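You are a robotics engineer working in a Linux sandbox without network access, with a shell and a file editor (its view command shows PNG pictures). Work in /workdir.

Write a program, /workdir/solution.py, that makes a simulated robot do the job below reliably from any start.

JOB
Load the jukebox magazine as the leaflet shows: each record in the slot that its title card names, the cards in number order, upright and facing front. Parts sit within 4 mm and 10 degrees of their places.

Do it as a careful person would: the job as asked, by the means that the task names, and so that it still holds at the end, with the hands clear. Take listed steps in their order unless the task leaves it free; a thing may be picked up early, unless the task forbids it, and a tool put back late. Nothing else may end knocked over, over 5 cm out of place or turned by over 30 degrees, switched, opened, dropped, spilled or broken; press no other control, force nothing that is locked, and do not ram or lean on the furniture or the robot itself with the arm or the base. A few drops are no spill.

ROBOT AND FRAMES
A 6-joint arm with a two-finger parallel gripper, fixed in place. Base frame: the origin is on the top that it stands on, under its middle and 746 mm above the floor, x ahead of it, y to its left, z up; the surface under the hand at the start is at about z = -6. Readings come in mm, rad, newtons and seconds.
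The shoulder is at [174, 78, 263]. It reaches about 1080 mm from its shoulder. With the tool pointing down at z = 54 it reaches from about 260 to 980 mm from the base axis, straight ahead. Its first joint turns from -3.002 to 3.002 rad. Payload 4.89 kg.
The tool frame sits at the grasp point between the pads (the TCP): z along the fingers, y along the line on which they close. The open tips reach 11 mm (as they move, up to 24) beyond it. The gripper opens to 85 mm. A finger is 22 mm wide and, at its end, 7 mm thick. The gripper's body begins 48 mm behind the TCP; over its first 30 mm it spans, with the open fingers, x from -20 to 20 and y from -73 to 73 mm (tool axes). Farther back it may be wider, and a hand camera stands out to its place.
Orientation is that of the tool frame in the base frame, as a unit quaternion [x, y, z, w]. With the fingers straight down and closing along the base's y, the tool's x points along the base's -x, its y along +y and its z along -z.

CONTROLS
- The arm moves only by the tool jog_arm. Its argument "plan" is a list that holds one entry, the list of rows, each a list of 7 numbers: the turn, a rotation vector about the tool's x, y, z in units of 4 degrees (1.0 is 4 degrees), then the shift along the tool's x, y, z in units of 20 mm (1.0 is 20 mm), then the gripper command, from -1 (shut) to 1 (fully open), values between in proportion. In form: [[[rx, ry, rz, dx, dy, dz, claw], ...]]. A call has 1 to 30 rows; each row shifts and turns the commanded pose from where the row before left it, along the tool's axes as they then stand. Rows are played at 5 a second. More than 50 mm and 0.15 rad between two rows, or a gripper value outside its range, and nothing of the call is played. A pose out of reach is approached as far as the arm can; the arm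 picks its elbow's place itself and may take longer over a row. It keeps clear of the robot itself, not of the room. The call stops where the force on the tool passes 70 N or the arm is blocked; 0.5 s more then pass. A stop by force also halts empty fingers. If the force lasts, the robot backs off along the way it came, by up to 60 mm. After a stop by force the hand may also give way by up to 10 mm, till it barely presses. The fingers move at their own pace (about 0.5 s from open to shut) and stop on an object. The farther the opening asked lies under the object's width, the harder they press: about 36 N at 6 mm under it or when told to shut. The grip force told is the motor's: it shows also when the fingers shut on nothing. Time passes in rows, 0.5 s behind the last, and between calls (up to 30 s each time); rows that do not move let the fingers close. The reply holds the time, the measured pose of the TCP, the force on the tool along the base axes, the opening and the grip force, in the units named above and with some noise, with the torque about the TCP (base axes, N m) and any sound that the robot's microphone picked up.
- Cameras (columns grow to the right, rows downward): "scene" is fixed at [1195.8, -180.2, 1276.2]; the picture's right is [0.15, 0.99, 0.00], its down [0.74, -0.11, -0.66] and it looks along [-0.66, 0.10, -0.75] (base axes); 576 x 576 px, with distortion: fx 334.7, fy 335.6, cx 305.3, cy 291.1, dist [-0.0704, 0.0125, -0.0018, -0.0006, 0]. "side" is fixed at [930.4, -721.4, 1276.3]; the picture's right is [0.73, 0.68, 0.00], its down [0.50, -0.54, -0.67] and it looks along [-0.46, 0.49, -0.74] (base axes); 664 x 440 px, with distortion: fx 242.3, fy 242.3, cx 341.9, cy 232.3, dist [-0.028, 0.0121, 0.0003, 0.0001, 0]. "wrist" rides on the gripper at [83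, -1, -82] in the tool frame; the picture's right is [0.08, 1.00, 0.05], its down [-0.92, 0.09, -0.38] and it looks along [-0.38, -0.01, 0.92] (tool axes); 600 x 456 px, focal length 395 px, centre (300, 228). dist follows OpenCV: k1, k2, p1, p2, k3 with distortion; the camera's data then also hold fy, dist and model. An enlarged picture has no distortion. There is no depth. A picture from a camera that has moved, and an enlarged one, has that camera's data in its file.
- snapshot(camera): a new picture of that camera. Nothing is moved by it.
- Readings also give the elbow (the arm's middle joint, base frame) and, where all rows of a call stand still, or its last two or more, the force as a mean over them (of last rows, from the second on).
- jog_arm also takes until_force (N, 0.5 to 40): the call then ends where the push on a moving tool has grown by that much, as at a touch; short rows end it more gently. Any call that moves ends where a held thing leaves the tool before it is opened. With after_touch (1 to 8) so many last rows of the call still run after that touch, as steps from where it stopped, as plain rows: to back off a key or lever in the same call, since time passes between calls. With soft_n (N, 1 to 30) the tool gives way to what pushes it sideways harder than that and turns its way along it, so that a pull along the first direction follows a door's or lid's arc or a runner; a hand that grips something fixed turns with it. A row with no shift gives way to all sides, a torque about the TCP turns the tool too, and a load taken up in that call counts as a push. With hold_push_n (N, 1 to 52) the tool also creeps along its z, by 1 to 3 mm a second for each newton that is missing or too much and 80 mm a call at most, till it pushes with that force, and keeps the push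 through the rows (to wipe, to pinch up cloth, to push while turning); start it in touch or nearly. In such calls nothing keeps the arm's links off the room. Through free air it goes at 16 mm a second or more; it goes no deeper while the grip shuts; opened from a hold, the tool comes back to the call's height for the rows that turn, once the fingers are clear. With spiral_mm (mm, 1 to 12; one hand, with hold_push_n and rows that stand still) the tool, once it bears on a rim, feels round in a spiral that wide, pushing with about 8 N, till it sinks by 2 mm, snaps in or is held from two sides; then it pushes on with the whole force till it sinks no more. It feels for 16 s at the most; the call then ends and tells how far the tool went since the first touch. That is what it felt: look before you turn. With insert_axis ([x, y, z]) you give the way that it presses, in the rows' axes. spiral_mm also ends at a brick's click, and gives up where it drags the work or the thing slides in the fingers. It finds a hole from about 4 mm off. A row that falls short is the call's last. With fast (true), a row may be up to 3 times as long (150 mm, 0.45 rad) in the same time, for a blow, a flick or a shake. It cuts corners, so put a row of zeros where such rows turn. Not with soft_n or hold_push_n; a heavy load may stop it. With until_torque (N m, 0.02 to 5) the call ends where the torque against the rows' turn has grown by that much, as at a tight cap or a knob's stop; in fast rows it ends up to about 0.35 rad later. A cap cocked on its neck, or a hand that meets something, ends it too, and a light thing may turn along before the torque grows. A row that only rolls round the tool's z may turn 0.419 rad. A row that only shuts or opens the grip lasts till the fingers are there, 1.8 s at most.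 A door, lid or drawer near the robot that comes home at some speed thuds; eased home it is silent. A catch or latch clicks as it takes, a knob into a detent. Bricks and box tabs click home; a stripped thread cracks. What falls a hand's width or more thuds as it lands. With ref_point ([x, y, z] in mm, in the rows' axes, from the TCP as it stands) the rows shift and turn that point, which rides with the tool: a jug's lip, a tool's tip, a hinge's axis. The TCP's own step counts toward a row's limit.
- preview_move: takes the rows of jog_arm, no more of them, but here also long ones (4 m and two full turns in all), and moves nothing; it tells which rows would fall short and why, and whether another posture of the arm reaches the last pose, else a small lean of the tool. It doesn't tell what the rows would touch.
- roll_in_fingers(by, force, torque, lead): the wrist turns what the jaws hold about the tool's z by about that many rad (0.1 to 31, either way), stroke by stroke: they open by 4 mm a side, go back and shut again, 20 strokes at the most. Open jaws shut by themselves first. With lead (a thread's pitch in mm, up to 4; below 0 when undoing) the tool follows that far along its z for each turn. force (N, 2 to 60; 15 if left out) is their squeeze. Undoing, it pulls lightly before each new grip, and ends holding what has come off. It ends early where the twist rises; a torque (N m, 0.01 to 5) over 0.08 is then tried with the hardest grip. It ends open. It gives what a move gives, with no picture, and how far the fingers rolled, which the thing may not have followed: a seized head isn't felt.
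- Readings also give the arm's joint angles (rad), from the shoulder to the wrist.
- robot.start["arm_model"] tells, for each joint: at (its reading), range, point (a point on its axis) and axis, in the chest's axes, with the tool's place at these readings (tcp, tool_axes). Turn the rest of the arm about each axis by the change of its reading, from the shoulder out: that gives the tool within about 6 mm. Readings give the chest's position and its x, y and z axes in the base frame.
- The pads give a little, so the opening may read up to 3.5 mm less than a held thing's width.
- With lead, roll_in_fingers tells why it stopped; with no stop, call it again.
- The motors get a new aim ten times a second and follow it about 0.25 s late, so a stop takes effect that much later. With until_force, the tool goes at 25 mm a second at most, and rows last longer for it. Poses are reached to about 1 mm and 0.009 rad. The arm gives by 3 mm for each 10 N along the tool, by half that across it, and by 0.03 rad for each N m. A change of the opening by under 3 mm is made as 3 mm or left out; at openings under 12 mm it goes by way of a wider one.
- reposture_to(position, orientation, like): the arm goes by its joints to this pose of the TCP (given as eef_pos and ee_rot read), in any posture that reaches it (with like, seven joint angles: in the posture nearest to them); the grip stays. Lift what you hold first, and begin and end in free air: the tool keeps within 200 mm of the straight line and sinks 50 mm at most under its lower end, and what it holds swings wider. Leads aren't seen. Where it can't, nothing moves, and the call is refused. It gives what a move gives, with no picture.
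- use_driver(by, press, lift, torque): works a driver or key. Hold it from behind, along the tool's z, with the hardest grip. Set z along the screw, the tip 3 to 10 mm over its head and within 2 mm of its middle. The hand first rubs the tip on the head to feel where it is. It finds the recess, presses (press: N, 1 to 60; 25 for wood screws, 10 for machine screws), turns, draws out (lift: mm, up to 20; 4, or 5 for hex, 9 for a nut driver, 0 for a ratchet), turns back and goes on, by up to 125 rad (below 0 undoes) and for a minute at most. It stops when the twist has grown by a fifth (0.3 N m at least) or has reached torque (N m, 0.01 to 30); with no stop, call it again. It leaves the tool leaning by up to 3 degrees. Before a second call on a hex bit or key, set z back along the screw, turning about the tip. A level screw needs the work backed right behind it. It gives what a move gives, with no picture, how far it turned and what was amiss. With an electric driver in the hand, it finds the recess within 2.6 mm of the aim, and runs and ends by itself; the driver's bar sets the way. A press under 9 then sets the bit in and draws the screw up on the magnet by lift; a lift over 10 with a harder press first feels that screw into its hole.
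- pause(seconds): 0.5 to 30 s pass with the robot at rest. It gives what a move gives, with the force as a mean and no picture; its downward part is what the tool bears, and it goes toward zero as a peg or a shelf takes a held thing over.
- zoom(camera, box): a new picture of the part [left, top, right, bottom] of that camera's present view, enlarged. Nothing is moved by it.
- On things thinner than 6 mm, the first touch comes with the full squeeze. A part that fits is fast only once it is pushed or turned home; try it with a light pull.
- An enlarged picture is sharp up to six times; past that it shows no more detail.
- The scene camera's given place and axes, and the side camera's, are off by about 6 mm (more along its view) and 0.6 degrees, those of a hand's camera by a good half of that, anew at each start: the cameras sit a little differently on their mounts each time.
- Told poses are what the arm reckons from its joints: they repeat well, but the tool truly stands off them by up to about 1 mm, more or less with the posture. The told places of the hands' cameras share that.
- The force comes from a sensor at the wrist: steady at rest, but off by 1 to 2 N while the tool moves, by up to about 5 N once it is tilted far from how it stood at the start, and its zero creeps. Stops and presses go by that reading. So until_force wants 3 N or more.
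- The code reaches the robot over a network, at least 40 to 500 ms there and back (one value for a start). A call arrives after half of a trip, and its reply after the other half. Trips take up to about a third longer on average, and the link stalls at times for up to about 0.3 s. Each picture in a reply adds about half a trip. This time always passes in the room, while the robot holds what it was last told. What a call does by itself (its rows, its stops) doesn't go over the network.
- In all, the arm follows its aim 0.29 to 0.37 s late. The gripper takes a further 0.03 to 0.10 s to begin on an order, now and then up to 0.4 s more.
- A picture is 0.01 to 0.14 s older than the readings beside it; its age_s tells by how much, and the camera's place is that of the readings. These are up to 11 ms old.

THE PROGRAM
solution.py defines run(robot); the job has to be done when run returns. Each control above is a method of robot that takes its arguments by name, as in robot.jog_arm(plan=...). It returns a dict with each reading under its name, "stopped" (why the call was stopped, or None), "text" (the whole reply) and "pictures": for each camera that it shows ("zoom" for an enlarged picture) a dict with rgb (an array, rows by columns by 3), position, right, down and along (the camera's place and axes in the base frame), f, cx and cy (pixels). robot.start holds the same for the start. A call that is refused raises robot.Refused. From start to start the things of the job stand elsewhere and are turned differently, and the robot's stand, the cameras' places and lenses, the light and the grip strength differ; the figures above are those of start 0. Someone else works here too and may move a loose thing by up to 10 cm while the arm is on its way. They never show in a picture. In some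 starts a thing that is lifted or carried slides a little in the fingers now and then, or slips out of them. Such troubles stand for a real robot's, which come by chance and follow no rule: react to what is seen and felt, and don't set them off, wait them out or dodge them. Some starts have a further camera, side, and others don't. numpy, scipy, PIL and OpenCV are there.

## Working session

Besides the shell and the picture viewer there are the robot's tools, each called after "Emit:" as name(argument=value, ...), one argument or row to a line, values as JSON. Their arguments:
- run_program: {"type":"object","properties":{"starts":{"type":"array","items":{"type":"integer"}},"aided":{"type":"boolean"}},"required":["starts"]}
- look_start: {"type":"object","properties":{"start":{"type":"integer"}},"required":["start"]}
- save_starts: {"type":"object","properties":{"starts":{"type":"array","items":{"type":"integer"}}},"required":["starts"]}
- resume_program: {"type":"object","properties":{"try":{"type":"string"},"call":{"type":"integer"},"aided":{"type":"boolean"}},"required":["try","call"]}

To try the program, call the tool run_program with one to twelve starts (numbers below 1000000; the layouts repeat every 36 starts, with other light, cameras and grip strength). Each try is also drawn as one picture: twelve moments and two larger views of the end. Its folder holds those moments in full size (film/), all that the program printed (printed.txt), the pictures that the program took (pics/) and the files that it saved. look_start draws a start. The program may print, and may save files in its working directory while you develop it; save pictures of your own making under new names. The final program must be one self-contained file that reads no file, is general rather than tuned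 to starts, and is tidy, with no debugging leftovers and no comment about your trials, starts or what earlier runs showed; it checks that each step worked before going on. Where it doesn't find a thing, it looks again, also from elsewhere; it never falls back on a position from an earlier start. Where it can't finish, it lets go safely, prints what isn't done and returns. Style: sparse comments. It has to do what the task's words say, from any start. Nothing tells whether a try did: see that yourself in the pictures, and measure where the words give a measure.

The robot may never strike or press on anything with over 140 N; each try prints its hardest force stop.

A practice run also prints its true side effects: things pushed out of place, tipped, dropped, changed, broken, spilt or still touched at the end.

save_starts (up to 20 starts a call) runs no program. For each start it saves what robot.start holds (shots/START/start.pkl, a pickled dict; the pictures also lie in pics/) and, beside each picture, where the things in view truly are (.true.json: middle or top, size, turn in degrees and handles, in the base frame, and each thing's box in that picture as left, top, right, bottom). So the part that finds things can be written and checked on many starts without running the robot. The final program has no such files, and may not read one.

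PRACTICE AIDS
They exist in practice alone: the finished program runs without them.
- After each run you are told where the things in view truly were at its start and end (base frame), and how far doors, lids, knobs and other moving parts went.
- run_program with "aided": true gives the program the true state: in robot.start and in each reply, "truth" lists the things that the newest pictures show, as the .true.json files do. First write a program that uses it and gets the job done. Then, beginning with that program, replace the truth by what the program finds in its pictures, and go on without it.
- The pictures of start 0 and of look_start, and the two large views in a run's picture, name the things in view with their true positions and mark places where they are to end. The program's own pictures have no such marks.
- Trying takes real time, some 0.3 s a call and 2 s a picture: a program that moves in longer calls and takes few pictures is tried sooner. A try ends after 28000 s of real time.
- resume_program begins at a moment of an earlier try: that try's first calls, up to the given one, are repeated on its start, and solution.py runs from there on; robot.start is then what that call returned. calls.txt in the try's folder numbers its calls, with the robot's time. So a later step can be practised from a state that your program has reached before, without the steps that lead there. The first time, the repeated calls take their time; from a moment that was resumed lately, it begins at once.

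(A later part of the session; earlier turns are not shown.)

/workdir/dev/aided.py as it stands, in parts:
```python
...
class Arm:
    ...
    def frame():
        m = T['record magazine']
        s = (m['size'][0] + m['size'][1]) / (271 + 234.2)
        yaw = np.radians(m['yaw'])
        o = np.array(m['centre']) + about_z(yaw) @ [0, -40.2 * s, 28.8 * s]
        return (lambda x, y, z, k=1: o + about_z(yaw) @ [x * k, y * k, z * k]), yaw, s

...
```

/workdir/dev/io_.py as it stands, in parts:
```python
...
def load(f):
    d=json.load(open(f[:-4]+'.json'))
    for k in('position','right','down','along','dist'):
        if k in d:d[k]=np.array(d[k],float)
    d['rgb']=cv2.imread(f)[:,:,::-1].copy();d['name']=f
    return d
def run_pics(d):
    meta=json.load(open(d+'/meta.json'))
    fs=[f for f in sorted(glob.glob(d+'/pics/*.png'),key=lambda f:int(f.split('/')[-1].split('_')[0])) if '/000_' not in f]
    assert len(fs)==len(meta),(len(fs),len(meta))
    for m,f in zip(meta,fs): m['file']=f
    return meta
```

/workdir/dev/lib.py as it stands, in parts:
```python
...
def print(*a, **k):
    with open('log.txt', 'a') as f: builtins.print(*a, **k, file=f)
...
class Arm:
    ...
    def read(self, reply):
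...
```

```bash
cd /workdir && cat dev/io_.py dev/mont.py dev/show.py dev/geo1.py dev/geo2.py
```

```text
import json,cv2,numpy as np,glob,sys
sys.path.insert(0,'/workdir/dev')
from mont import mont
def load(f):
    d=json.load(open(f[:-4]+'.json'))
    for k in('position','right','down','along','dist'):
        if k in d:d[k]=np.array(d[k],float)
    d['rgb']=cv2.imread(f)[:,:,::-1].copy();d['name']=f
    return d
def run_pics(d):
    meta=json.load(open(d+'/meta.json'))
    fs=[f for f in sorted(glob.glob(d+'/pics/*.png'),key=lambda f:int(f.split('/')[-1].split('_')[0])) if '/000_' not in f]
    assert len(fs)==len(meta),(len(fs),len(meta))
    for m,f in zip(meta,fs): m['file']=f
    return meta
import sys,cv2,numpy as np
def mont(ims,cols,out,scale=1.0,labels=None):
    h=max(i.shape[0] for i in ims);w=max(i.shape[1] for i in ims)
    rows=(len(ims)+cols-1)//cols
    M=np.zeros((rows*h,cols*w,3),np.uint8)
    for k,i in enumerate(ims):
        if i.ndim==2:i=cv2.cvtColor(i,cv2.COLOR_GRAY2BGR)
        i=i.copy()
        if labels is not None: cv2.putText(i,str(labels[k]),(3,int(16/scale)),0,0.5/scale,(0,255,255),max(1,int(1/scale)))
        M[k//cols*h:k//cols*h+i.shape[0],k%cols*w:k%cols*w+i.shape[1]]=i
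    if scale!=1: M=cv2.resize(M,None,fx=scale,fy=scale,interpolation=cv2.INTER_AREA if scale<1 else cv2.INTER_CUBIC)
    cv2.imwrite(out,M)
if __name__=='__main__':
    out,cols,scale=sys.argv[1],int(sys.argv[2]),float(sys.argv[3])
    fs=sys.argv[4:]
    mont([cv2.imread(f) for f in fs],cols,out,scale,['/'.join(f.split('/')[-3::2]) for f in fs])
from io_ import *
import re
# show.py out cols scale tagregex dirs...
out,cols,scale,pat=sys.argv[1],int(sys.argv[2]),float(sys.argv[3]),sys.argv[4]
ims=[];lab=[]
for d in sys.argv[5:]:
    for m in run_pics(d):
        if re.fullmatch(pat,m['tag']): ims.append(cv2.imread(m['file']));lab.append(d.split('_start')[-1]+' '+m['tag'])
mont(ims,cols,out,scale,lab)
from io_ import *
from base import *
from scipy.optimize import least_squares
fs=[f for r in('004','005') for f in sorted(glob.glob(f'/workdir/runs/{r}_start0/pics/*.png')) if '000_' not in f][:-3]
c=np.array([603,-179,-6.]);yaw=np.radians(118)
def blobs(p):
    im=p['rgb'].astype(float)+8
    red=np.log(im[...,0]/im[...,1])
    m=(red>0.33).astype(np.uint8)
    n,lab,st,ce=cv2.connectedComponentsWithStats(m)
    k=p['f']/395
    out=[]
    for i in range(1,n):
        if 3*k*k<st[i,4]<60*k*k: out.append(ce[i])
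    return np.array(out).reshape(-1,2)
def cam(p,m):
    R=np.column_stack([p['right'],p['down'],p['along']]);u,_,vt=np.linalg.svd(R);R=u@vt
    return p['position']+R@m[:3],R@Rot.from_rotvec(m[3:]).as_matrix()
def pr(p,m,P):
    o,R=cam(p,m);d=(P-o)@R
    return d[...,:2]/d[...,2:]*p['f']+[p['cx']-.5,p['cy']-.5]
def tri(x):
    X,Y=heading(x[3]),heading(x[3]+np.pi/2)
    return x[:3]+np.outer((np.arange(10)-4.5)*x[4],X)
if __name__=='__main__':
    pics=[load(f) for f in fs]
    B=[blobs(p) for p in pics]
    x=np.r_[c-38*heading(yaw+np.pi/2)+[0,0,55],yaw,23.3,np.zeros(6)]
    for thr in(12,8,4,2):
        obs=[]
        for p,b in zip(pics,B):
            if len(b)==0: continue
            uv=pr(p,x[5:],tri(x))
            for k in range(10):
                d=np.linalg.norm(b-uv[k],axis=1)
                if d.min()<thr*p['f']/395: obs.append((p,k,b[d.argmin()]))
        res=lambda x:np.r_[np.concatenate([(pr(p,x[5:],tri(x)[k])-b)/np.sqrt(p['f']/395) for p,k,b in obs]),x[5:8]/10,x[8:]/0.02,(x[4]-23.3)/3]
        s=least_squares(res,x,loss='soft_l1',f_scale=0.5,x_scale='jac');x=s.x
        print(len(obs),np.sqrt(np.mean(s.fun**2)),x[:3].round(2),np.degrees(x[3]),x[4],x[5:8].round(2),np.degrees(x[8:]).round(2))
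    d=x[:3]-c;print(d@heading(x[3]),d@heading(x[3]+np.pi/2),d[2])
    for p in pics:
        r=[pr(p,x[5:],tri(x)[k])-b for q,k,b in obs if q is p]
        if r: print(p['name'][-30:],len(r),np.mean(r,0).round(2),np.std(r,0).round(2))
    np.save('/workdir/dev/x0.npy',x)
from geo1 import *
x=np.load('x0.npy')
X,Y=heading(x[3]),heading(x[3]+np.pi/2)
def P(n): 
    r,k=n.split('/');return load(glob.glob(f'/workdir/runs/{r}_start0/pics/{k}_*.png')[0])
def ray(p,uv):
    o,R=cam(p,x[5:]);d=R@np.array([(uv[0]+.5-p['cx'])/p['f'],(uv[1]+.5-p['cy'])/p['f'],1])
    M=np.array([X,Y,UP]);return M@(o-x[:3]),M@d
def hit(p,uv,ax,val):
    o,d=ray(p,uv);return (o+d*(val-o[ax])/d[ax]).round(1)
def rect(p,ax,val,r0,r1,k=6):
    a=np.arange(r0[0],r0[1],1/k);b=np.arange(r1[1],r1[0],-1/k)
    A,B=np.meshgrid(a,b);L=[A,B];L.insert(ax,A*0+val)
    W=x[:3]+np.stack(L,-1)@np.array([X,Y,UP])
    uv=pr(p,x[5:],W).astype(np.float32)
    im=cv2.remap(p['rgb'][...,::-1],uv[...,0],uv[...,1],cv2.INTER_CUBIC)
    im=(255*(im/255.)**0.6).astype(np.uint8)
    for t in range(int(np.ceil(r0[0]/10))*10,int(r0[1]),10):
        u=int((t-r0[0])*k);cv2.putText(im,str(t),(u-8,12),0,0.35,(0,255,255))
        for s in range(int(np.ceil(r1[0]/10))*10,int(r1[1]),10):
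            v=int((r1[1]-s)*k);cv2.drawMarker(im,(u,v),(0,255,255),cv2.MARKER_CROSS,5);cv2.putText(im,str(s),(0,v+3),0,0.35,(0,255,255))
    return im
if __name__=='__main__':
    mont([rect(P('005/007'),0,128,(-85,25),(-60,15),8),rect(P('005/008'),0,128,(-40,170),(-60,15),4)],2,'m1.png')
```

```bash
cd /workdir && python3 dev/show.py dev/m1.png 3 0.8 'scan|mag.|rec.|card.' runs/009_start3
```

```text
(no output)
```

View /workdir/dev/m1.png

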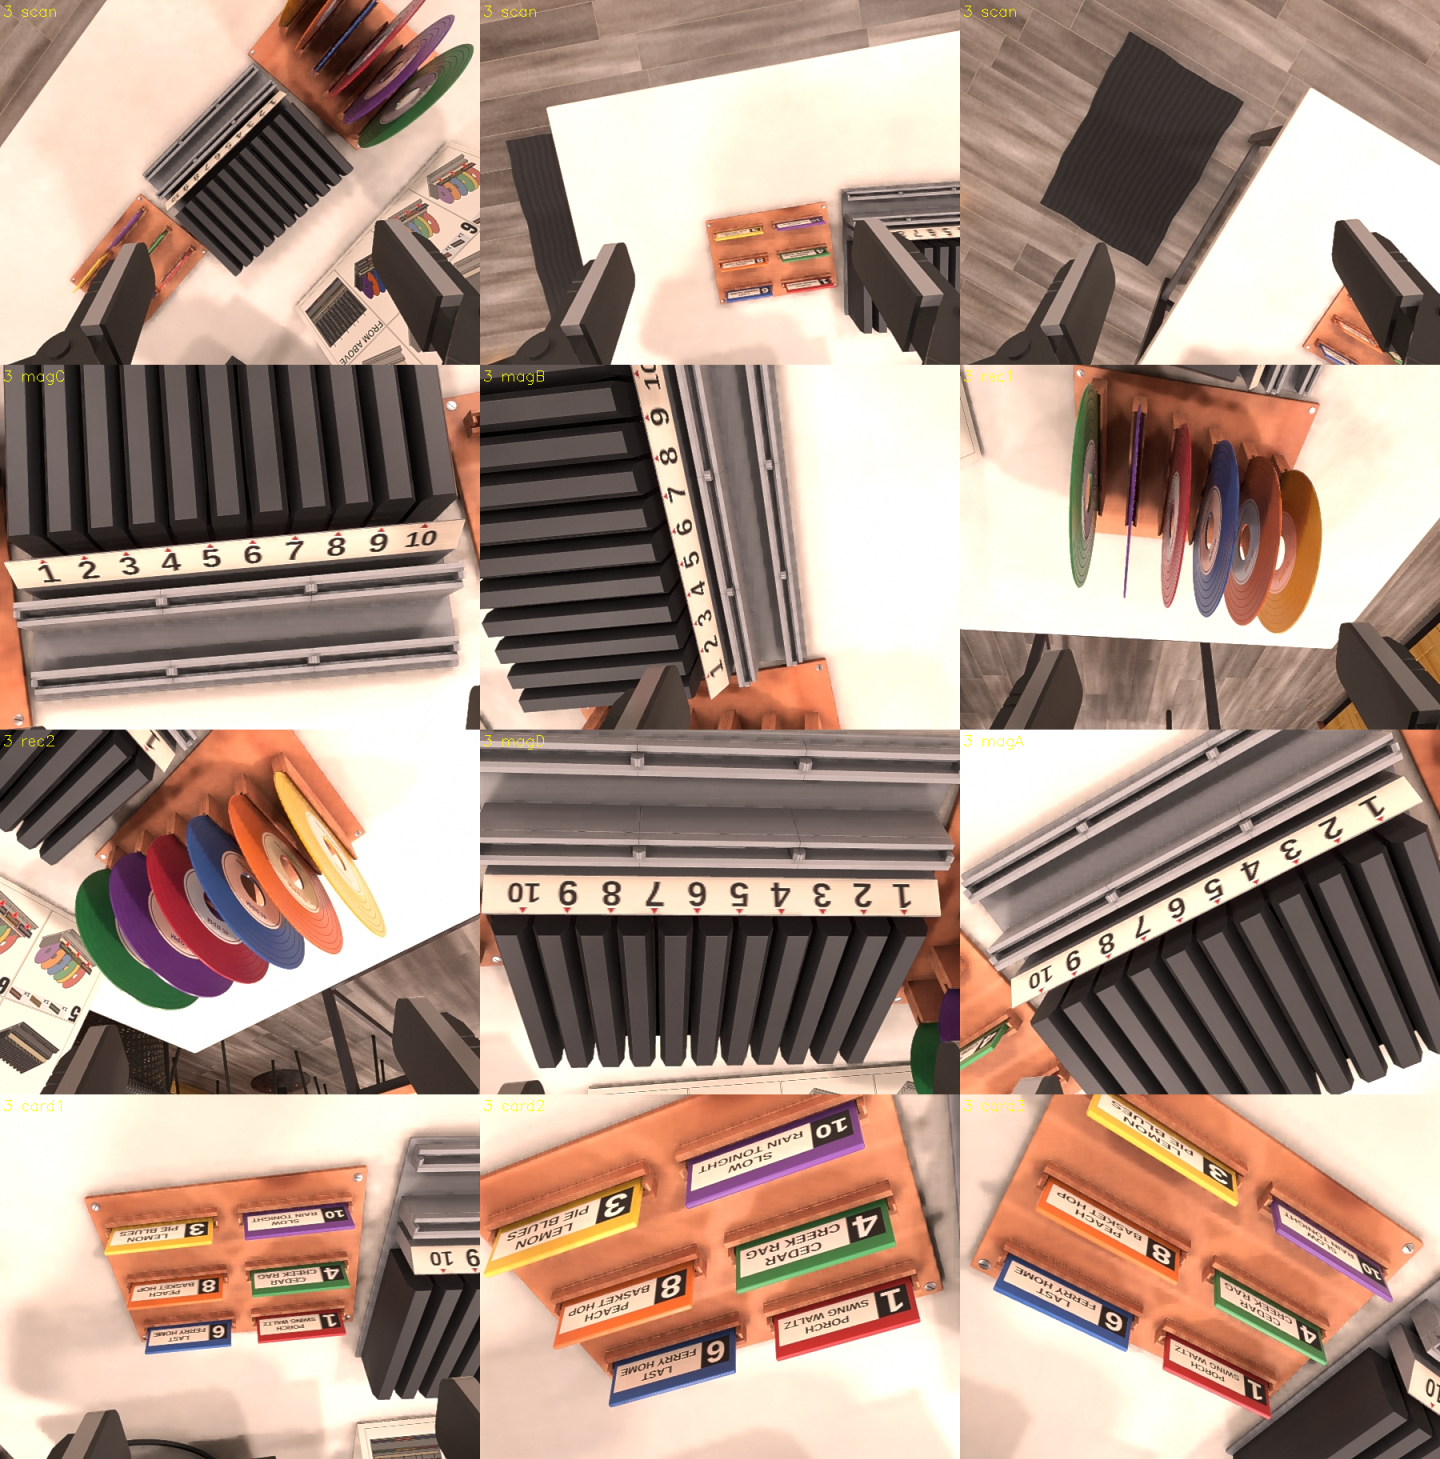

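View /workdir/start0/pics/000_scene.png

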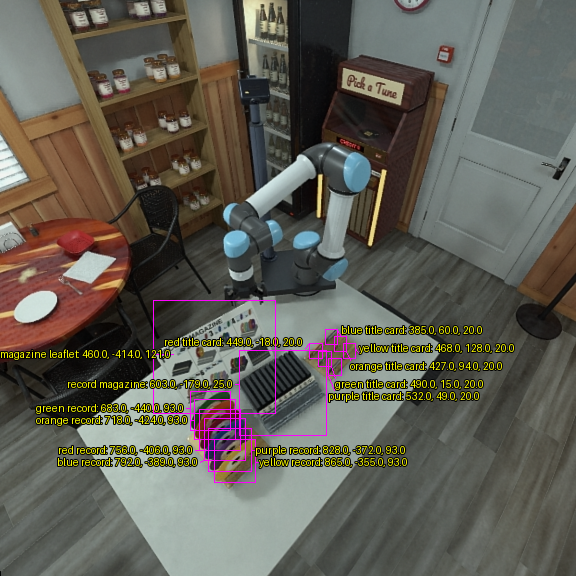

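```bash
cd /workdir && python3 dev/show.py dev/m1.png 4 0.62 '(pre|held|over|placed) (red|blue) record|(pre|shut|front|hover|placed) (yellow|purple) title card|end.' runs/009_start13; cat runs/009_start13/log.txt | grep -v NOTE | cut -c1-200 | tail -75
```

```text
purple record
   shut 218.5 w 2.0 [-0.2  0.4 77.9] tilt 90 fresh True
   lift 220.6 w 2.0 [-0.4  0.6 78.2] tilt 90 fresh True
   over 224.7 w 2.0 [-0.5 -0.9 78.5] tilt 90 fresh True
   hover 227.9 w 2.0 [-0.3 -0.9 78.3] tilt 90 fresh True
   touch True [ 0.  -0.7 -0.9] [-0.5  0.2  0.4]
   down 236.5 w 2.0 [-1.1 -0.4 78.1] tilt 90 fresh True
   END [-0.6 86.4 40.2] 90 -90.0
red title card
   shut 248.8 w 2.8 [-3.9  0.1 26.3] tilt 0 fresh True
   lift 251.0 w 2.8 [-4.6  0.2 26. ] tilt 0 fresh True
   front 254.2 w 3.1 [-4.1  0.9 26.4] tilt 0 fresh True
   hover 258.0 w 3.1 [-4.5  0.2 27. ] tilt 0 fresh True
   touch True [0.2 0.3 5.5] [0.3 0.6 0.1]
   touch True [0.8 0.1 5.2] [-0.3  1.  -0.1]
   touch True [ 0.  -0.5  5.6] [-0.1  0.6 -0. ]
   touch True [ 0.9 -0.1  4.9] [0.1 1.1 0.2]
   down 277.3 w 2.8 [-3.9  0.4 25.9] tilt 0 fresh True
   END [ 0.7  1.2 -0.1] 2 0.0
yellow title card
   shut 289.9 w 2.8 [11.7 -0.6 26.4] tilt 0 fresh True
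   lift 292.1 w 2.8 [12.   0.3 26.2] tilt 0 fresh True
   front 295.0 w 2.8 [11.4  0.5 26.1] tilt 0 fresh True
   hover 298.4 w 2.8 [11.5 -0.  26.3] tilt 0 fresh True
   touch True [ 0.1 -0.6  5.7] [0.2 0.1 0. ]
   touch True [-0.3 -0.1  5.5] [ 0.   0.2 -0. ]
   touch True [0.1 0.  4.9] [-0.2  0.3 -0. ]
   touch True [ 0.2 -0.4  5.3] [-0.4  1.5  0.6]
   down 318.0 w 2.8 [11.3  0.2 26.4] tilt 0 fresh True
   END [-1.4 -2.3 -1.1] 11 0.0
green title card
   shut 329.7 w 2.8 [ 4.   0.1 25.5] tilt 0 fresh True
   lift 331.9 w 2.8 [ 3.9 -0.2 25.4] tilt 0 fresh True
   front 334.8 w 3.1 [ 4.  -0.6 25.7] tilt 0 fresh True
   hover 338.2 w 3.1 [ 4.4 -0.7 25.1] tilt 0 fresh True
   touch True [-0.8  0.2  3.7] [ 0.  -0.  -0.1]
   touch True [-0.1 -0.2  4.6] [-1.3  1.1 -0.4]
   touch True [ 0.  -0.4  4. ] [ 0.4  0.3 -0.1]
   touch True [-0.2 -0.3  4.2] [-0.4  0.5 -0.2]
   down 357.4 w 2.8 [ 3.9 -0.1 25.1] tilt 0 fresh True
   END [-1.4 -0.1 -1.1] 0 0.0
blue title card
   shut 369.0 w 2.8 [-4.2  0.3 27.5] tilt 0 fresh True
   lift 371.2 w 2.8 [-3.4  0.4 27.5] tilt 0 fresh True
   front 374.5 w 3.1 [-4.   1.1 27.3] tilt 0 fresh True
   hover 378.3 w 3.1 [-4.2  1.2 26.8] tilt 1 fresh True
   touch True [ 0.2 -0.4  7.9] [-0.7 -0.3  0.9]
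   touch True [ 0.5 -0.4  8. ] [-0.3  0.2  0.6]
   touch True [-0.6  0.3  6.6] [-0.3  0.6  0.2]
   touch True [0.2 0.1 7.2] [-0.6  0.  -0.1]
   down 397.4 w 2.8 [-3.3  0.1 27.2] tilt 0 fresh True
   END [-0.5  1.3  0. ] 2 0.0
orange title card
   shut 409.8 w 2.8 [11.  -0.5 26.5] tilt 1 fresh True
   lift 412.0 w 2.8 [10.9 -0.  26.3] tilt 0 fresh True
   front 415.1 w 2.8 [10.2 -0.5 25.8] tilt 0 fresh True
   hover 418.5 w 2.8 [10.8  0.3 26. ] tilt 0 fresh True
   touch True [ 0.2 -0.2  5.9] [-0.   0.5  0.5]
   touch True [ 0.1 -0.3  5.8] [-0.   1.7  0.3]
   touch True [ 0.5 -0.8  6.2] [-0.   0.9  0.2]
   touch True [0.6 0.  5.2] [ 0.4  0.1 -0.3]
   down 437.8 w 2.8 [10.9  0.6 26.1] tilt 0 fresh True
   END [-0.8  1.6  0. ] 2 0.0
purple title card
   shut 449.6 w 2.8 [ 3.9  0.5 26.1] tilt 0 fresh True
   lift 451.7 w 2.8 [ 3.8  0.4 26.2] tilt 0 fresh True
   front 454.5 w 3.1 [ 4.5 -0.8 25.9] tilt 0 fresh True
   hover 458.1 w 3.1 [ 4.6 -0.5 26.3] tilt 0 fresh True
   touch True [-0.9  0.2  5.2] [-0.1  0.2 -0.1]
   touch True [-0.3 -0.4  5.6] [-1.8  1.  -0.3]
   touch True [ 0.  -0.2  5.2] [-2.5  1.7 -0.4]
   touch True [ 0.6 -0.2  4.9] [-1.9  1.1 -0.4]
   down 477.6 w 3.1 [ 4.1 -0.5 26.2] tilt 0 fresh True
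   END [-1.6 -0.1  0. ] 1 1.0
red record [-107.9   86.    40.2] 90; red title card [-87.3 -25.   -8.6] 0; yellow record [-62.5  85.9  40.2] 92; yellow title card [ -0.5 -28.9  -8.6] 11; green record [-35.4  86.   40.2] 90; green t
```

View /workdir/dev/m1.png

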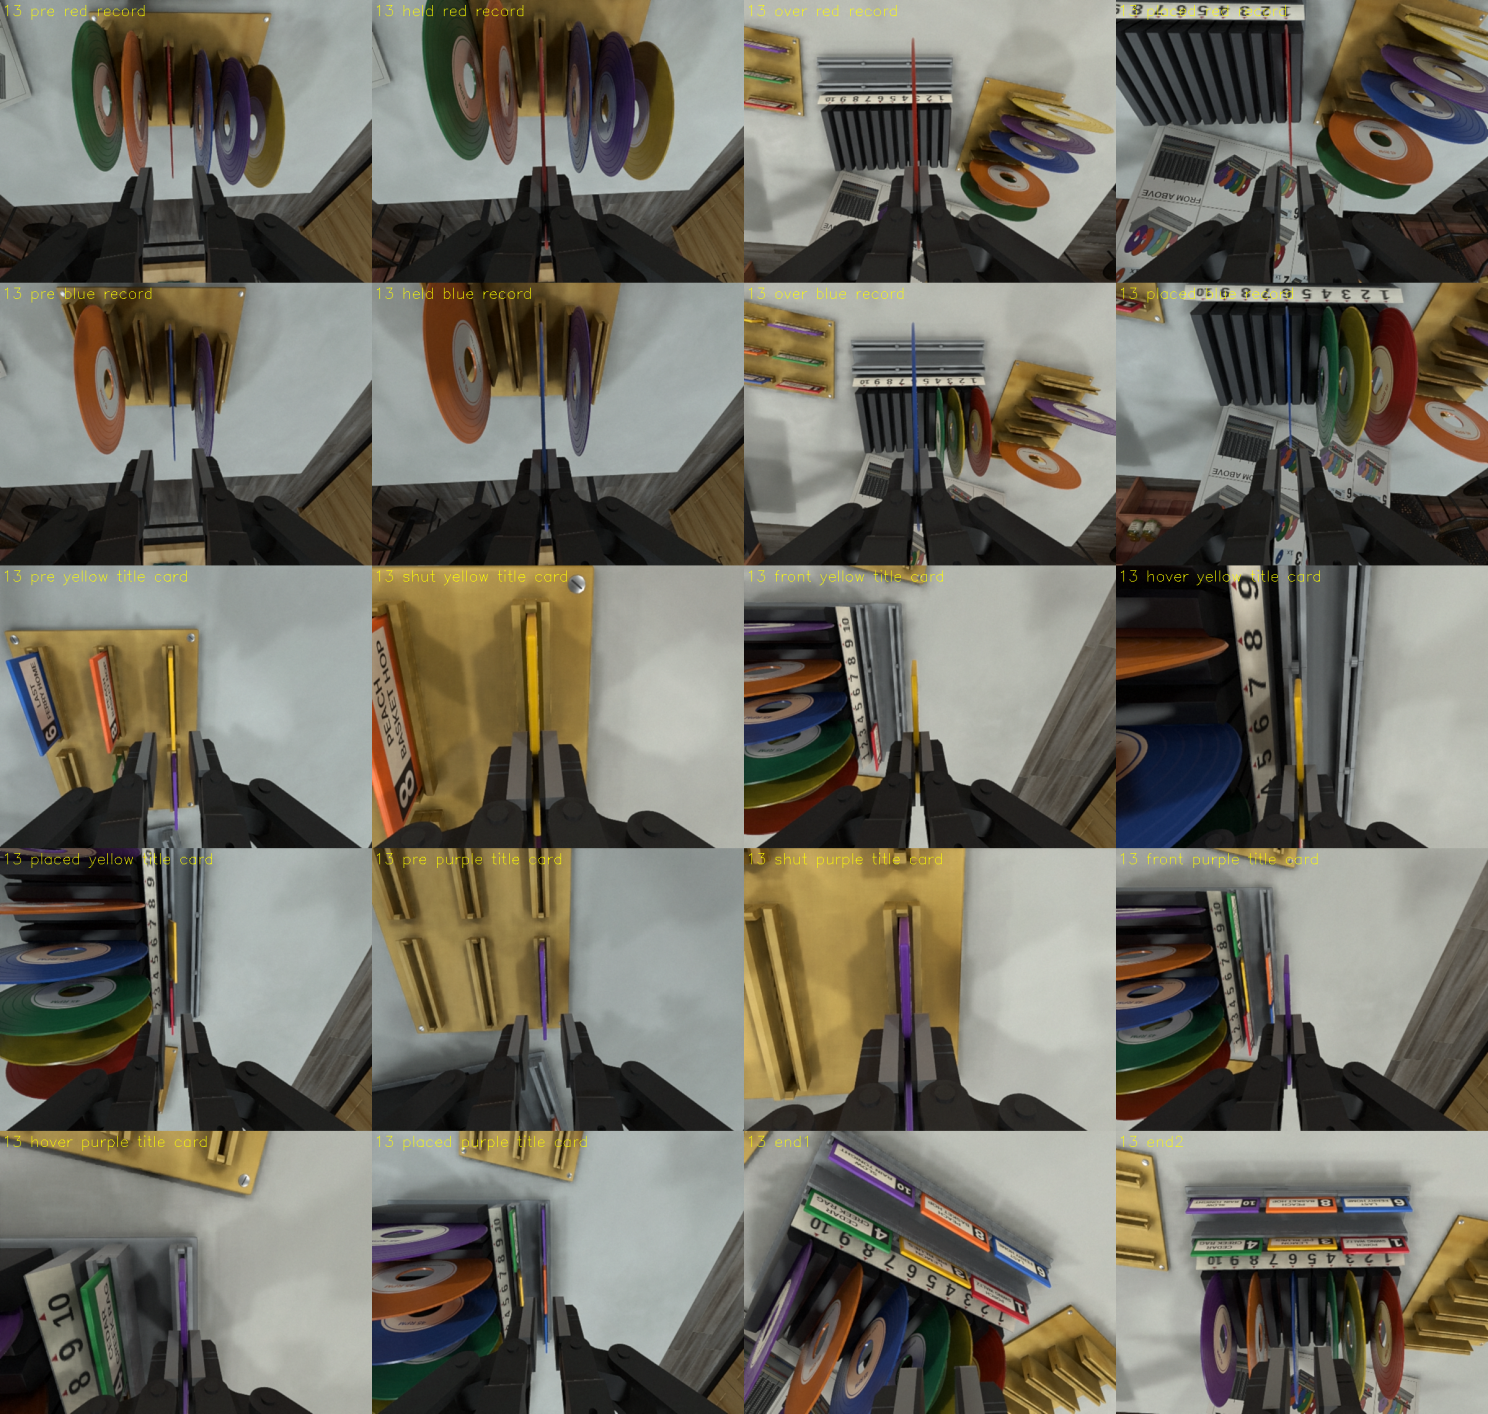

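```bash
cd /workdir && mkdir -p src && cat runs/009_start13/pics/$(ls runs/009_start13/pics | grep zoom.json | sed -n 5p) && echo && cat > src/a_head.py <<'EOF'
"""Loads the jukebox magazine: the records into their slots, then the title cards into the rails."""
import cv2
import numpy as np
from scipy import ndimage
from scipy.optimize import least_squares, linear_sum_assignment
from scipy.spatial.transform import Rotation as Rot

UP = np.array([0.0, 0.0, 1.0])


class Trouble(Exception):
    pass


def unit(v):
    return np.asarray(v, float) / np.linalg.norm(v, axis=-1, keepdims=True)


def wrap(angle):
    return (angle + np.pi) % (2 * np.pi) - np.pi


def about_z(angle):
    c, s = np.cos(angle), np.sin(angle)
    return np.array([[c, -s, 0], [s, c, 0], [0, 0, 1.0]])


def heading(v):
    return np.arctan2(v[1], v[0])


def grid(xs, ys, zs):
    return np.squeeze(np.stack(np.meshgrid(xs, ys, zs, indexing='ij'), -1)).astype(float)


class Frame:
    """Place, axes and scale of a thing; calling it maps model points to the base frame."""

    def __init__(self, origin, axes, scale=1.0):
        self.origin, self.scale = np.array(origin, float), scale
        self.axes = axes if np.ndim(axes) else about_z(axes)
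        self.yaw = heading(self.axes[:, 0])

    def __call__(self, *point):
        return self.origin + self.scale * np.squeeze(point) @ self.axes.T

    def local(self, points):
        return (points - self.origin) @ self.axes / self.scale


class View:
    """A picture with its camera; mount is the camera's offset from its told pose."""

    def __init__(self, picture, mount):
        self.rgb = picture['rgb'].astype(np.float32)
        self.told = np.array(picture['position'], float)
        self.told_axes = Rot.from_matrix(np.column_stack([picture[k] for k in ('right', 'down', 'along')])).as_matrix()
        self.f, self.middle = picture['f'], np.array([picture['cx'], picture['cy']]) - 0.5
        self.remount(mount)

    def remount(self, mount):
        self.eye = self.told + self.told_axes @ mount[:3]
        self.axes = self.told_axes @ Rot.from_rotvec(mount[3:]).as_matrix()

    def project(self, points):
        d = (points - self.eye) @ self.axes
        return d[..., :2] / np.maximum(d[..., 2:], 1) * self.f + self.middle

    def on_plane(self, pixels, point, normal=UP):
        rays = np.insert((pixels - self.middle) / self.f, 2, 1, axis=-1) @ self.axes.T
        return self.eye + rays * ((point - self.eye) @ normal / (rays @ normal))[..., None]

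    def pixel_size(self, point):
        return (point - self.eye) @ self.axes[:, 2] / self.f

    def at(self, pixels, image=None):
        """Interpolated values at these pixels, NaN outside the picture."""
        image = self.rgb if image is None else image
        flat = pixels.reshape(-1, 2).astype(np.float32)
        padded = np.resize(flat, (len(flat) // 1024 + 1, 1024, 2))
        values = cv2.remap(image, padded, None, cv2.INTER_LINEAR, borderValue=(np.nan,) * 4)
        return values.reshape((-1,) + image.shape[2:])[:len(flat)].reshape(pixels.shape[:-1] + image.shape[2:])

    def sample(self, points, image=None):
        return self.at(self.project(points), image)

EOF
cat > src/b_mag.py <<'EOF'

# The magazine's frame lies amid the ten red marks of its number strip: x from slot 1 to 10, y to the back.
SLOT_PITCH = 24.0
MARKS = grid((np.arange(10) - 4.5) * SLOT_PITCH, 0, 0)
MARK_HEIGHT = 60.5


def magazine_guesses(view):
    """Scored poses at which a dark block lies behind a light strip and grey rails."""
    cell, found = 4.0, []
    light = cv2.GaussianBlur(np.log(view.rgb.max(2) + 20), (0, 0), 1)
    middle = view.on_plane(np.array(view.rgb.shape[1::-1]) / 2, (MARK_HEIGHT - 5) * UP)
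    steps = np.arange(-480, 480, cell)
    cells = grid(steps, steps, 0)
    for yaw in np.radians(np.arange(0, 360, 2)):
        points = Frame(middle, yaw)(cells)
        plan = view.sample(points, light)
        inside = np.isfinite(plan).astype(np.float32)
        plan = np.nan_to_num(plan)

        def means(xs, y, width, depth):
            size = (round(depth / cell) | 1, round(width / cell) | 1)
            share = cv2.blur(inside, size)
            mean = cv2.blur(plan, size) / np.where(share > 0.3, share, np.nan)
            return np.array([np.roll(mean, (-round(x / cell), -round(y / cell)), (0, 1)) for x in xs])

        xs = np.linspace(-104, 104, 5)
        near, far, rails = means(xs, 44, 48, 56), means(xs, 112, 48, 56), means(xs, -36, 48, 32)
        strip, gap = means(xs, -4, 48, 4), means(xs, 12, 48, 8)
        beside, behind = means((-152, 152), 80, 24, 100), means(xs, 192, 48, 24)
        score = sum(np.nan_to_num(np.clip(step / full, -1, 1)).mean(0) for step, full in (
            (strip - gap, 1.2), (strip - rails, 0.4), (rails - near, 0.4), (behind - far, 0.8),
            (beside - near[::4], 1.2), (0.3 - abs(near - far), 0.3)))
        best = np.unravel_index(score.argmax(), score.shape)
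        found.append((score[best] / 6, Frame(points[best], yaw)))
    return found


def red_spots(view, distance):
    """Middles of the small red spots that touch something light."""
    mm = view.f / distance
    red = np.log((view.rgb[..., 0] + 25) / (view.rgb[..., 1] + 25))
    red = cv2.GaussianBlur(red, (0, 0), 0.5 * mm)
    disc = cv2.getStructuringElement(cv2.MORPH_ELLIPSE, (int(8 * mm) | 1,) * 2)
    red -= cv2.morphologyEx(red, cv2.MORPH_OPEN, disc)
    spots, reach = [], int(4 * mm) + 1
    for v, u in np.argwhere((red == cv2.dilate(red, disc)) & (red > 0.13)):
        patch = red[max(v - reach, 0):v + reach + 1, max(u - reach, 0):u + reach + 1] - 0.5 * red[v, u]
        if patch.shape == (2 * reach + 1,) * 2:
            parts = ndimage.label(patch > 0)[0]
            spot = parts == parts[reach, reach]
            if spot.sum() == spot[1:-1, 1:-1].sum():
                spots.append(np.add(ndimage.center_of_mass(patch * spot)[::-1], (u - reach, v - reach)))
    return np.reshape(spots, (-1, 2))


def match_marks(view, guess, reach, turn, needed):
    """Pixels of the ten marks (NaN where unseen) for a magazine near the guess, or None."""
    spots = red_spots(view, np.linalg.norm(guess.origin - view.eye))
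    places = guess.local(view.on_plane(spots, guess.origin))[:, :2] @ [1, 1j]
    near = (abs(places.real) < 130 + reach) & (abs(places.imag) < 130 * turn + reach)
    spots, places = spots[near], places[near]
    best, best_score = None, 0
    for a in places:
        for step in np.concatenate([(places - a) / n for n in (3, 5, 7)]):
            if abs(abs(step) / SLOT_PITCH - 1) > 0.14 or abs(np.angle(step)) > turn:
                continue
            for first in range(4):
                row = a + step * (np.arange(10) - first)
                gaps = abs(row[:, None] - places)
                hit = gaps.min(1) < 1.6
                score = hit.sum() - 0.1 * gaps.min(1)[hit].mean() - 0.005 * abs(row.mean())
                if hit.sum() >= needed and abs(row.mean()) < reach and score > best_score:
                    best, best_score = np.where(hit[:, None], spots[gaps.argmin(1)], np.nan), score
    return best


def calibrate(sightings, guess):
    """The magazine's frame and the camera's mount from the marks seen in several views."""

    def misfit(x):
        marks, errors = Frame(x[:3], x[3], x[4])(MARKS), [x[5:8] / 20, x[8:] / 0.04]
        for view, pixels in sightings:
            view.remount(x[5:])
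            errors.append(np.nan_to_num(view.project(marks) - pixels).ravel() * view.pixel_size(x[:3]))
        return np.r_[np.concatenate(errors), (x[2] - guess.origin[2]) / 100]

    fit = least_squares(misfit, np.r_[guess.origin, guess.yaw, guess.scale, np.zeros(6)], x_scale='jac')
    fit = least_squares(misfit, fit.x, loss='soft_l1', f_scale=0.3, x_scale='jac')
    return Frame(fit.x[:3], fit.x[3], fit.x[4]), fit.x[5:], np.sqrt(np.mean(misfit(fit.x) ** 2))

EOF
cat > dev/S.py <<'EOF'
import glob,sys
for _f in sorted(glob.glob('/workdir/src/[a-y]_*.py')): exec(compile(open(_f).read(),_f,'exec'))
sys.path.insert(0,'/workdir/dev')
from io_ import load,run_pics,mont
np.set_printoptions(suppress=True,precision=2,linewidth=200)
def true_mag(T):
    m=T['record magazine'];s=(m['size'][0]+m['size'][1])/(271+234.2);yaw=np.radians(m['yaw'])
    return Frame(np.array(m['centre'])+about_z(yaw)@[0,-40.2*s,28.8*s],yaw,s)
def bgr(v): return np.ascontiguousarray(np.clip(np.nan_to_num(v.rgb if hasattr(v,'rgb') else v),0,255).astype(np.uint8)[...,::-1])
EOF
cat > dev/t1.py <<'EOF'
from S import *
import time,pickle
out={}
for d in ['/workdir/runs/008_start0']+sorted(glob.glob('/workdir/runs/009_*')):
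    ms=run_pics(d)
    T=ms[-1]['truth']
    tm=true_mag(T) if 'record magazine' in T else Frame([0,0,0],0)
    best=[]
    for m in ms:
        if m['tag']=='scan':
            t=time.time()
            g=sorted(magazine_guesses(View(load(m['file']),np.zeros(6))),key=lambda x:-x[0])
            best.append(g[0])
            o=[x for x in g if abs(wrap(x[1].yaw-g[0][1].yaw))>0.5][0]
            print(d[-10:],'%.2f'%g[0][0],tm.local(g[0][1].origin),np.degrees(wrap(g[0][1].yaw-tm.yaw)).round(),'2nd %.2f'%o[0],'%.1fs'%(time.time()-t))
    g=max(best,key=lambda x:x[0])[1]
    S=[]
    for m in ms:
        if m['tag'] in('magA','magB','magC','magD'):
            v=View(load(m['file']),np.zeros(6));p=match_marks(v,g,40,0.2,7)
            print('  ',m['tag'],None if p is None else np.isfinite(p[:,0]).sum(),len(red_spots(v,330)),end='')
            if p is not None:S.append((v,p))
    if S:
        F,mount,rms=calibrate(S,g);print('\n  ',tm.local(F.origin),np.degrees(wrap(F.yaw-tm.yaw)).round(2),round(F.scale/tm.scale,4),mount[:3],np.degrees(mount[3:]),round(rms,3))
        out[d]=(F.origin,F.yaw,F.scale,mount)
pickle.dump(out,open('/workdir/dev/cal.pkl','wb'))
EOF
cd dev && python3 t1.py
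```

```text
{"position": [432.4, -440.7, 342.7], "right": [0.9794, 0.1883, 0.0721], "down": [0.1436, -0.9024, 0.4061], "along": [0.1417, -0.3875, -0.911], "f": 497.1, "cx": 447.6, "cy": 282.6, "age_s": 0.027}
008_start0 0.40 [116.41 537.11   2.39] 10.0 2nd 0.36 1.8s
008_start0 0.86 [5.89 6.97 2.39] 0.0 2nd 0.71 1.6s
008_start0 0.42 [137.99 -38.77   2.39] -12.0 2nd 0.42 1.7s
   magC 10 10   magB 10 10   magD 10 13   magA 10 10
   [ 0.04 -0.15  0.49] -0.07 0.9939 [ 1.34  0.44 -4.36] [-0.1   0.43  0.07] 0.065
09_start13 0.88 [-7.14  0.58  3.57] -1.0 2nd 0.59 1.8s
09_start13 0.55 [-23.98  -9.07   3.57] 1.0 2nd 0.48 1.8s
09_start13 0.52 [ 755.38 -323.08    3.57] -103.0 2nd 0.49 1.9s
   magC 10 10   magB 10 11   magD 10 13   magA 10 10
   [-0.87  1.1  -2.58] -0.2 0.9982 [ 0.13  1.46 -3.87] [ 0.08  0.2  -0.25] 0.063
09_start18 0.81 [8.93 0.18 4.44] -2.0 2nd 0.51 1.8s
09_start18 0.93 [-7.96  6.21  4.44] 0.0 2nd 0.60 1.8s
09_start18 0.47 [-44.01 215.28   4.44] -172.0 2nd 0.45 2.0s
   magC 10 10   magB 10 11   magD 10 15   magA 10 10
   [ 0.43  0.44 -1.35] -0.26 0.9923 [-1.38 -1.57  0.41] [-0.11 -0.32  0.15] 0.063
009_start2 0.91 [ 6.34 -0.58 -4.19] 1.0 2nd 0.64 1.9s
009_start2 0.48 [720.43 -96.61  -4.19] 97.0 2nd 0.47 1.7s
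009_start2 0.52 [729.87 -56.52  -4.19] -83.0 2nd 0.49 1.8s
   magC 10 11   magB 9 13   magD 10 21   magA 10 11
   [ 0.7   0.64 -1.4 ] 0.31 0.9965 [-0.01  3.77  0.13] [-0.03  0.04 -0.1 ] 0.09
009_start3 0.94 [ 7.48  0.56 -3.26] 0.0 2nd 0.63 1.7s
009_start3 0.47 [522.08 108.23  -3.26] -110.0 2nd 0.45 1.7s
009_start3 0.54 [699.45 -37.93  -3.26] -86.0 2nd 0.49 1.8s
   magC 10 16   magB 10 21   magD 10 24   magA 10 17
   [-1.82  0.92 -0.74] -0.49 0.9966 [1.39 1.57 0.49] [0.23 0.25 0.08] 0.07
09_start34 0.88 [-1.44  3.6   0.76] 0.0 2nd 0.56 1.7s
09_start34 0.68 [52.21 -2.67  0.76] -4.0 2nd 0.46 1.8s
09_start34 0.54 [ 791.88 -203.12    0.76] -92.0 2nd 0.49 1.8s
   magC 10 10   magB 10 12   magD 10 12   magA 10 10
   [-0.76  0.79 -0.58] -0.52 0.9986 [ 0.11 -2.63  0.25] [-0.29 -0.05 -0.02] 0.066
009_start8 0.51 [ 146.02 -262.45   55.5 ] 172.0 2nd 0.43 1.7s
009_start8 0.54 [508.91  77.13  55.5 ] -30.0 2nd 0.48 1.7s
009_start8 0.90 [554.97 247.25  55.5 ] 168.0 2nd 0.58 1.5s
```

```bash
cd /workdir/dev && cat > t2.py <<'EOF'
from S import *
import json,pickle
A={}
for k in range(36):
    T={}
    for f in glob.glob(f'/workdir/shots/{k}/**/*.true.json',recursive=True):
        d=json.load(open(f)); d=d if isinstance(d,list) else d.get('things',d)
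        for t in d: T[t['name']]=t
    A[k]=T
    if 'record magazine' not in T: print(k,'no mag');continue
    F=true_mag(T)
    R=[t for n,t in T.items() if n.endswith(' record')];C=[t for n,t in T.items() if n.endswith('card')]
    r=F.local(np.array([t['centre'] for t in R]));c=F.local(np.array([t['centre'] for t in C]))
    h=np.radians(R[0]['yaw']);h=F.yaw+wrap(2*(h-F.yaw))/2
    q=Frame(np.mean([t['centre'] for t in R],0),h,F.scale).local(np.array([t['centre'] for t in R]));o=np.argsort(q[:,1])
    print(k,len(R),len(C),r.mean(0).round(1),round(np.degrees(wrap(h-F.yaw))),q[o,0].round(),''.join(R[i]['name'][0] for i in o),[int(np.degrees(wrap(np.radians(R[i]['yaw'])-h))) for i in o][:2],{t['tilt'] for t in R},'|',c.mean(0).round(1),round(np.degrees(wrap(np.radians(C[0]['yaw'])-F.yaw))),round(R[0]['size'][0]/F.scale,1),(np.array(C[0]['size'])/F.scale).round(1))
pickle.dump(A,open('truths.pkl','wb'))
EOF
python3 t2.py
```

```text
0 6 6 [-279.4   -8.9   40.7] 11 [-25. -15.  -5.   5.  15.  25.] ypbrog [0, 0] {89, 90} | [280.4  58.5 -33.9] 11 173.9 [79.8  3.1 37.8]
1 6 6 [-274.2   41.2   40. ] 2 [-25. -15.  -5.   5.  15.  25.] ypbrog [0, 0] {89, 90} | [274.9  19.7 -33.8] 2 173.4 [79.7  3.  37.9]
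2 6 6 [-252.    14.4   39.9] 7 [-26. -15.  -5.   5.  15.  26.] ypbrog [0, 0] {90} | [259.8  35.4 -34.4] 7 173.7 [79.9  2.8 38.1]
3 6 6 [-250.8   22.4   40.9] 5 [-24. -15.  -4.   5.  15.  24.] yobrpg [0, -180] {90} | [261.2  32.  -33.4] 5 173.7 [79.9  2.8 38.1]
4 6 6 [-274.2   24.5   40. ] 6 [-24. -14.  -5.   5.  14.  24.] ypbrog [0, 0] {89, 90, 91} | [274.9  46.  -33.8] 6 173.4 [79.7  3.  37.9]
5 no mag
6 6 6 [-261.6   46.5   40.7] 0 [-25. -15.  -5.   5.  15.  25.] ypbrog [0, 0] {90} | [261.5   7.  -33.6] 0 174.1 [79.9  2.9 38.1]
7 6 6 [-274.1  -22.7   40.2] 14 [-25. -15.  -5.   5.  15.  25.] ypbrog [0, 0] {89, 90} | [269.5  71.1 -33.8] 14 174.1 [80.  3. 38.]
8 no mag
9 no mag
10 6 6 [-279.7   68.3   40.5] -4 [-25. -15.  -5.   5.  15.  26.] yprbog [0, 0] {90} | [260.8 -11.3 -33.8] -4 173.4 [79.2  3.  37.6]
11 6 6 [-252.2    8.9   40.2] 9 [-25. -15.  -5.   5.  15.  25.] ypbrog [0, 0] {90, 91} | [259.8  54.6 -33.5] 9 173.4 [79.2  2.8 38.2]
12 6 6 [-258.5   31.2   41. ] 1 [-25. -15.  -5.   5.  15.  25.] gpbroy [-180, 0] {90} | [253.8   2.7 -33.5] 1 174.0 [80.   2.8 38.1]
13 6 6 [-281.7  106.5   40.2] -12 [-24. -14.  -4.   4.  14.  24.] ypbrog [0, 0] {90} | [281.1 -53.5 -34.1] -12 174.1 [79.6  3.2 38.2]
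14 6 6 [-249.5   19.7   40.6] 8 [-24. -15.  -4.   4.  15.  24.] ypbrog [0, 0] {90, 91} | [259.6  54.3 -33.4] 8 174.0 [79.6  2.8 37.9]
15 6 6 [-264.    47.2   40.4] 0 [-26. -15.  -5.   5.  15.  26.] ypbrog [0, 0] {90} | [264.    5.4 -33.6] 0 173.8 [79.7  2.9 37.5]
16 6 6 [-268.1   44.8   40.3] 0 [-25. -15.  -5.   4.  15.  25.] ypbrog [0, 0] {90} | [267.5   7.6 -33.7] 0 173.3 [79.8  2.9 38. ]
17 6 6 [-288.5   58.5   40.7] -3 [-25. -15.  -5.   5.  15.  26.] ypbrog [0, 0] {90} | [286.9 -16.6 -34.1] -3 173.7 [80.   3.2 37.9]
18 6 6 [-253.4  -66.8   40.7] 26 [-25. -15.  -5.   5.  15.  25.] ypbrog [0, 0] {90, 91} | [270.3 143.2 -33.9] 26 173.9 [79.8  3.1 37.8]
19 no mag
20 6 6 [-280.    17.6   40.5] 4 [-25. -15.  -5.   5.  15.  25.] ypbrog [0, 0] {90, 91} | [281.9  18.6 -32.9] 4 173.2 [79.4  3.1 37.7]
21 no mag
22 no mag
23 no mag
24 6 6 [-263.1   14.7   41.2] 6 [-25. -15.  -5.   5.  15.  25.] ypbrog [0, 0] {90} | [288.3  33.2 -33.8] 6 174.1 [80.  3. 38.]
25 no mag
26 6 6 [-286.    20.5   40.6] 5 [-25. -14.  -5.   5.  15.  25.] ypbrog [0, 0] {90} | [303.   29.7 -34.1] 5 174.1 [80.1  3.2 37.4]
27 6 6 [-265.3   11.1   40. ] 8 [-25. -15.  -5.   5.  15.  25.] ypbrog [0, 0] {90, 91} | [291.7  51.4 -33.9] 8 174.1 [80.   3.  37.5]
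28 6 6 [-268.    46.9   40.4] 0 [-26. -16.  -5.   5.  15.  26.] ypbrog [0, 0] {90} | [268.1   4.8 -33.7] 0 173.6 [80.   2.9 38. ]
29 6 6 [-253.5   19.    40.3] 6 [-25. -15.  -5.   5.  15.  25.] ypbrog [0, 0] {90} | [260.7  38.  -34.4] 6 173.7 [79.4  2.8 38.3]
30 6 6 [-269.6   37.    40.7] 0 [-26. -16.  -5.   5.  16.  26.] ypbrog [0, 0] {90} | [268.6  -6.2 -33.7] 0 174.3 [79.3  2.9 38.2]
31 no mag
32 no mag
33 no mag
34 6 6 [-289.    62.1   41.1] -2 [-26. -15.  -5.   5.  16.  26.] opbryg [0, 0] {90} | [300.   -5.7 -34.2] -2 174.1 [79.5  3.2 37.6]
35 no mag
```

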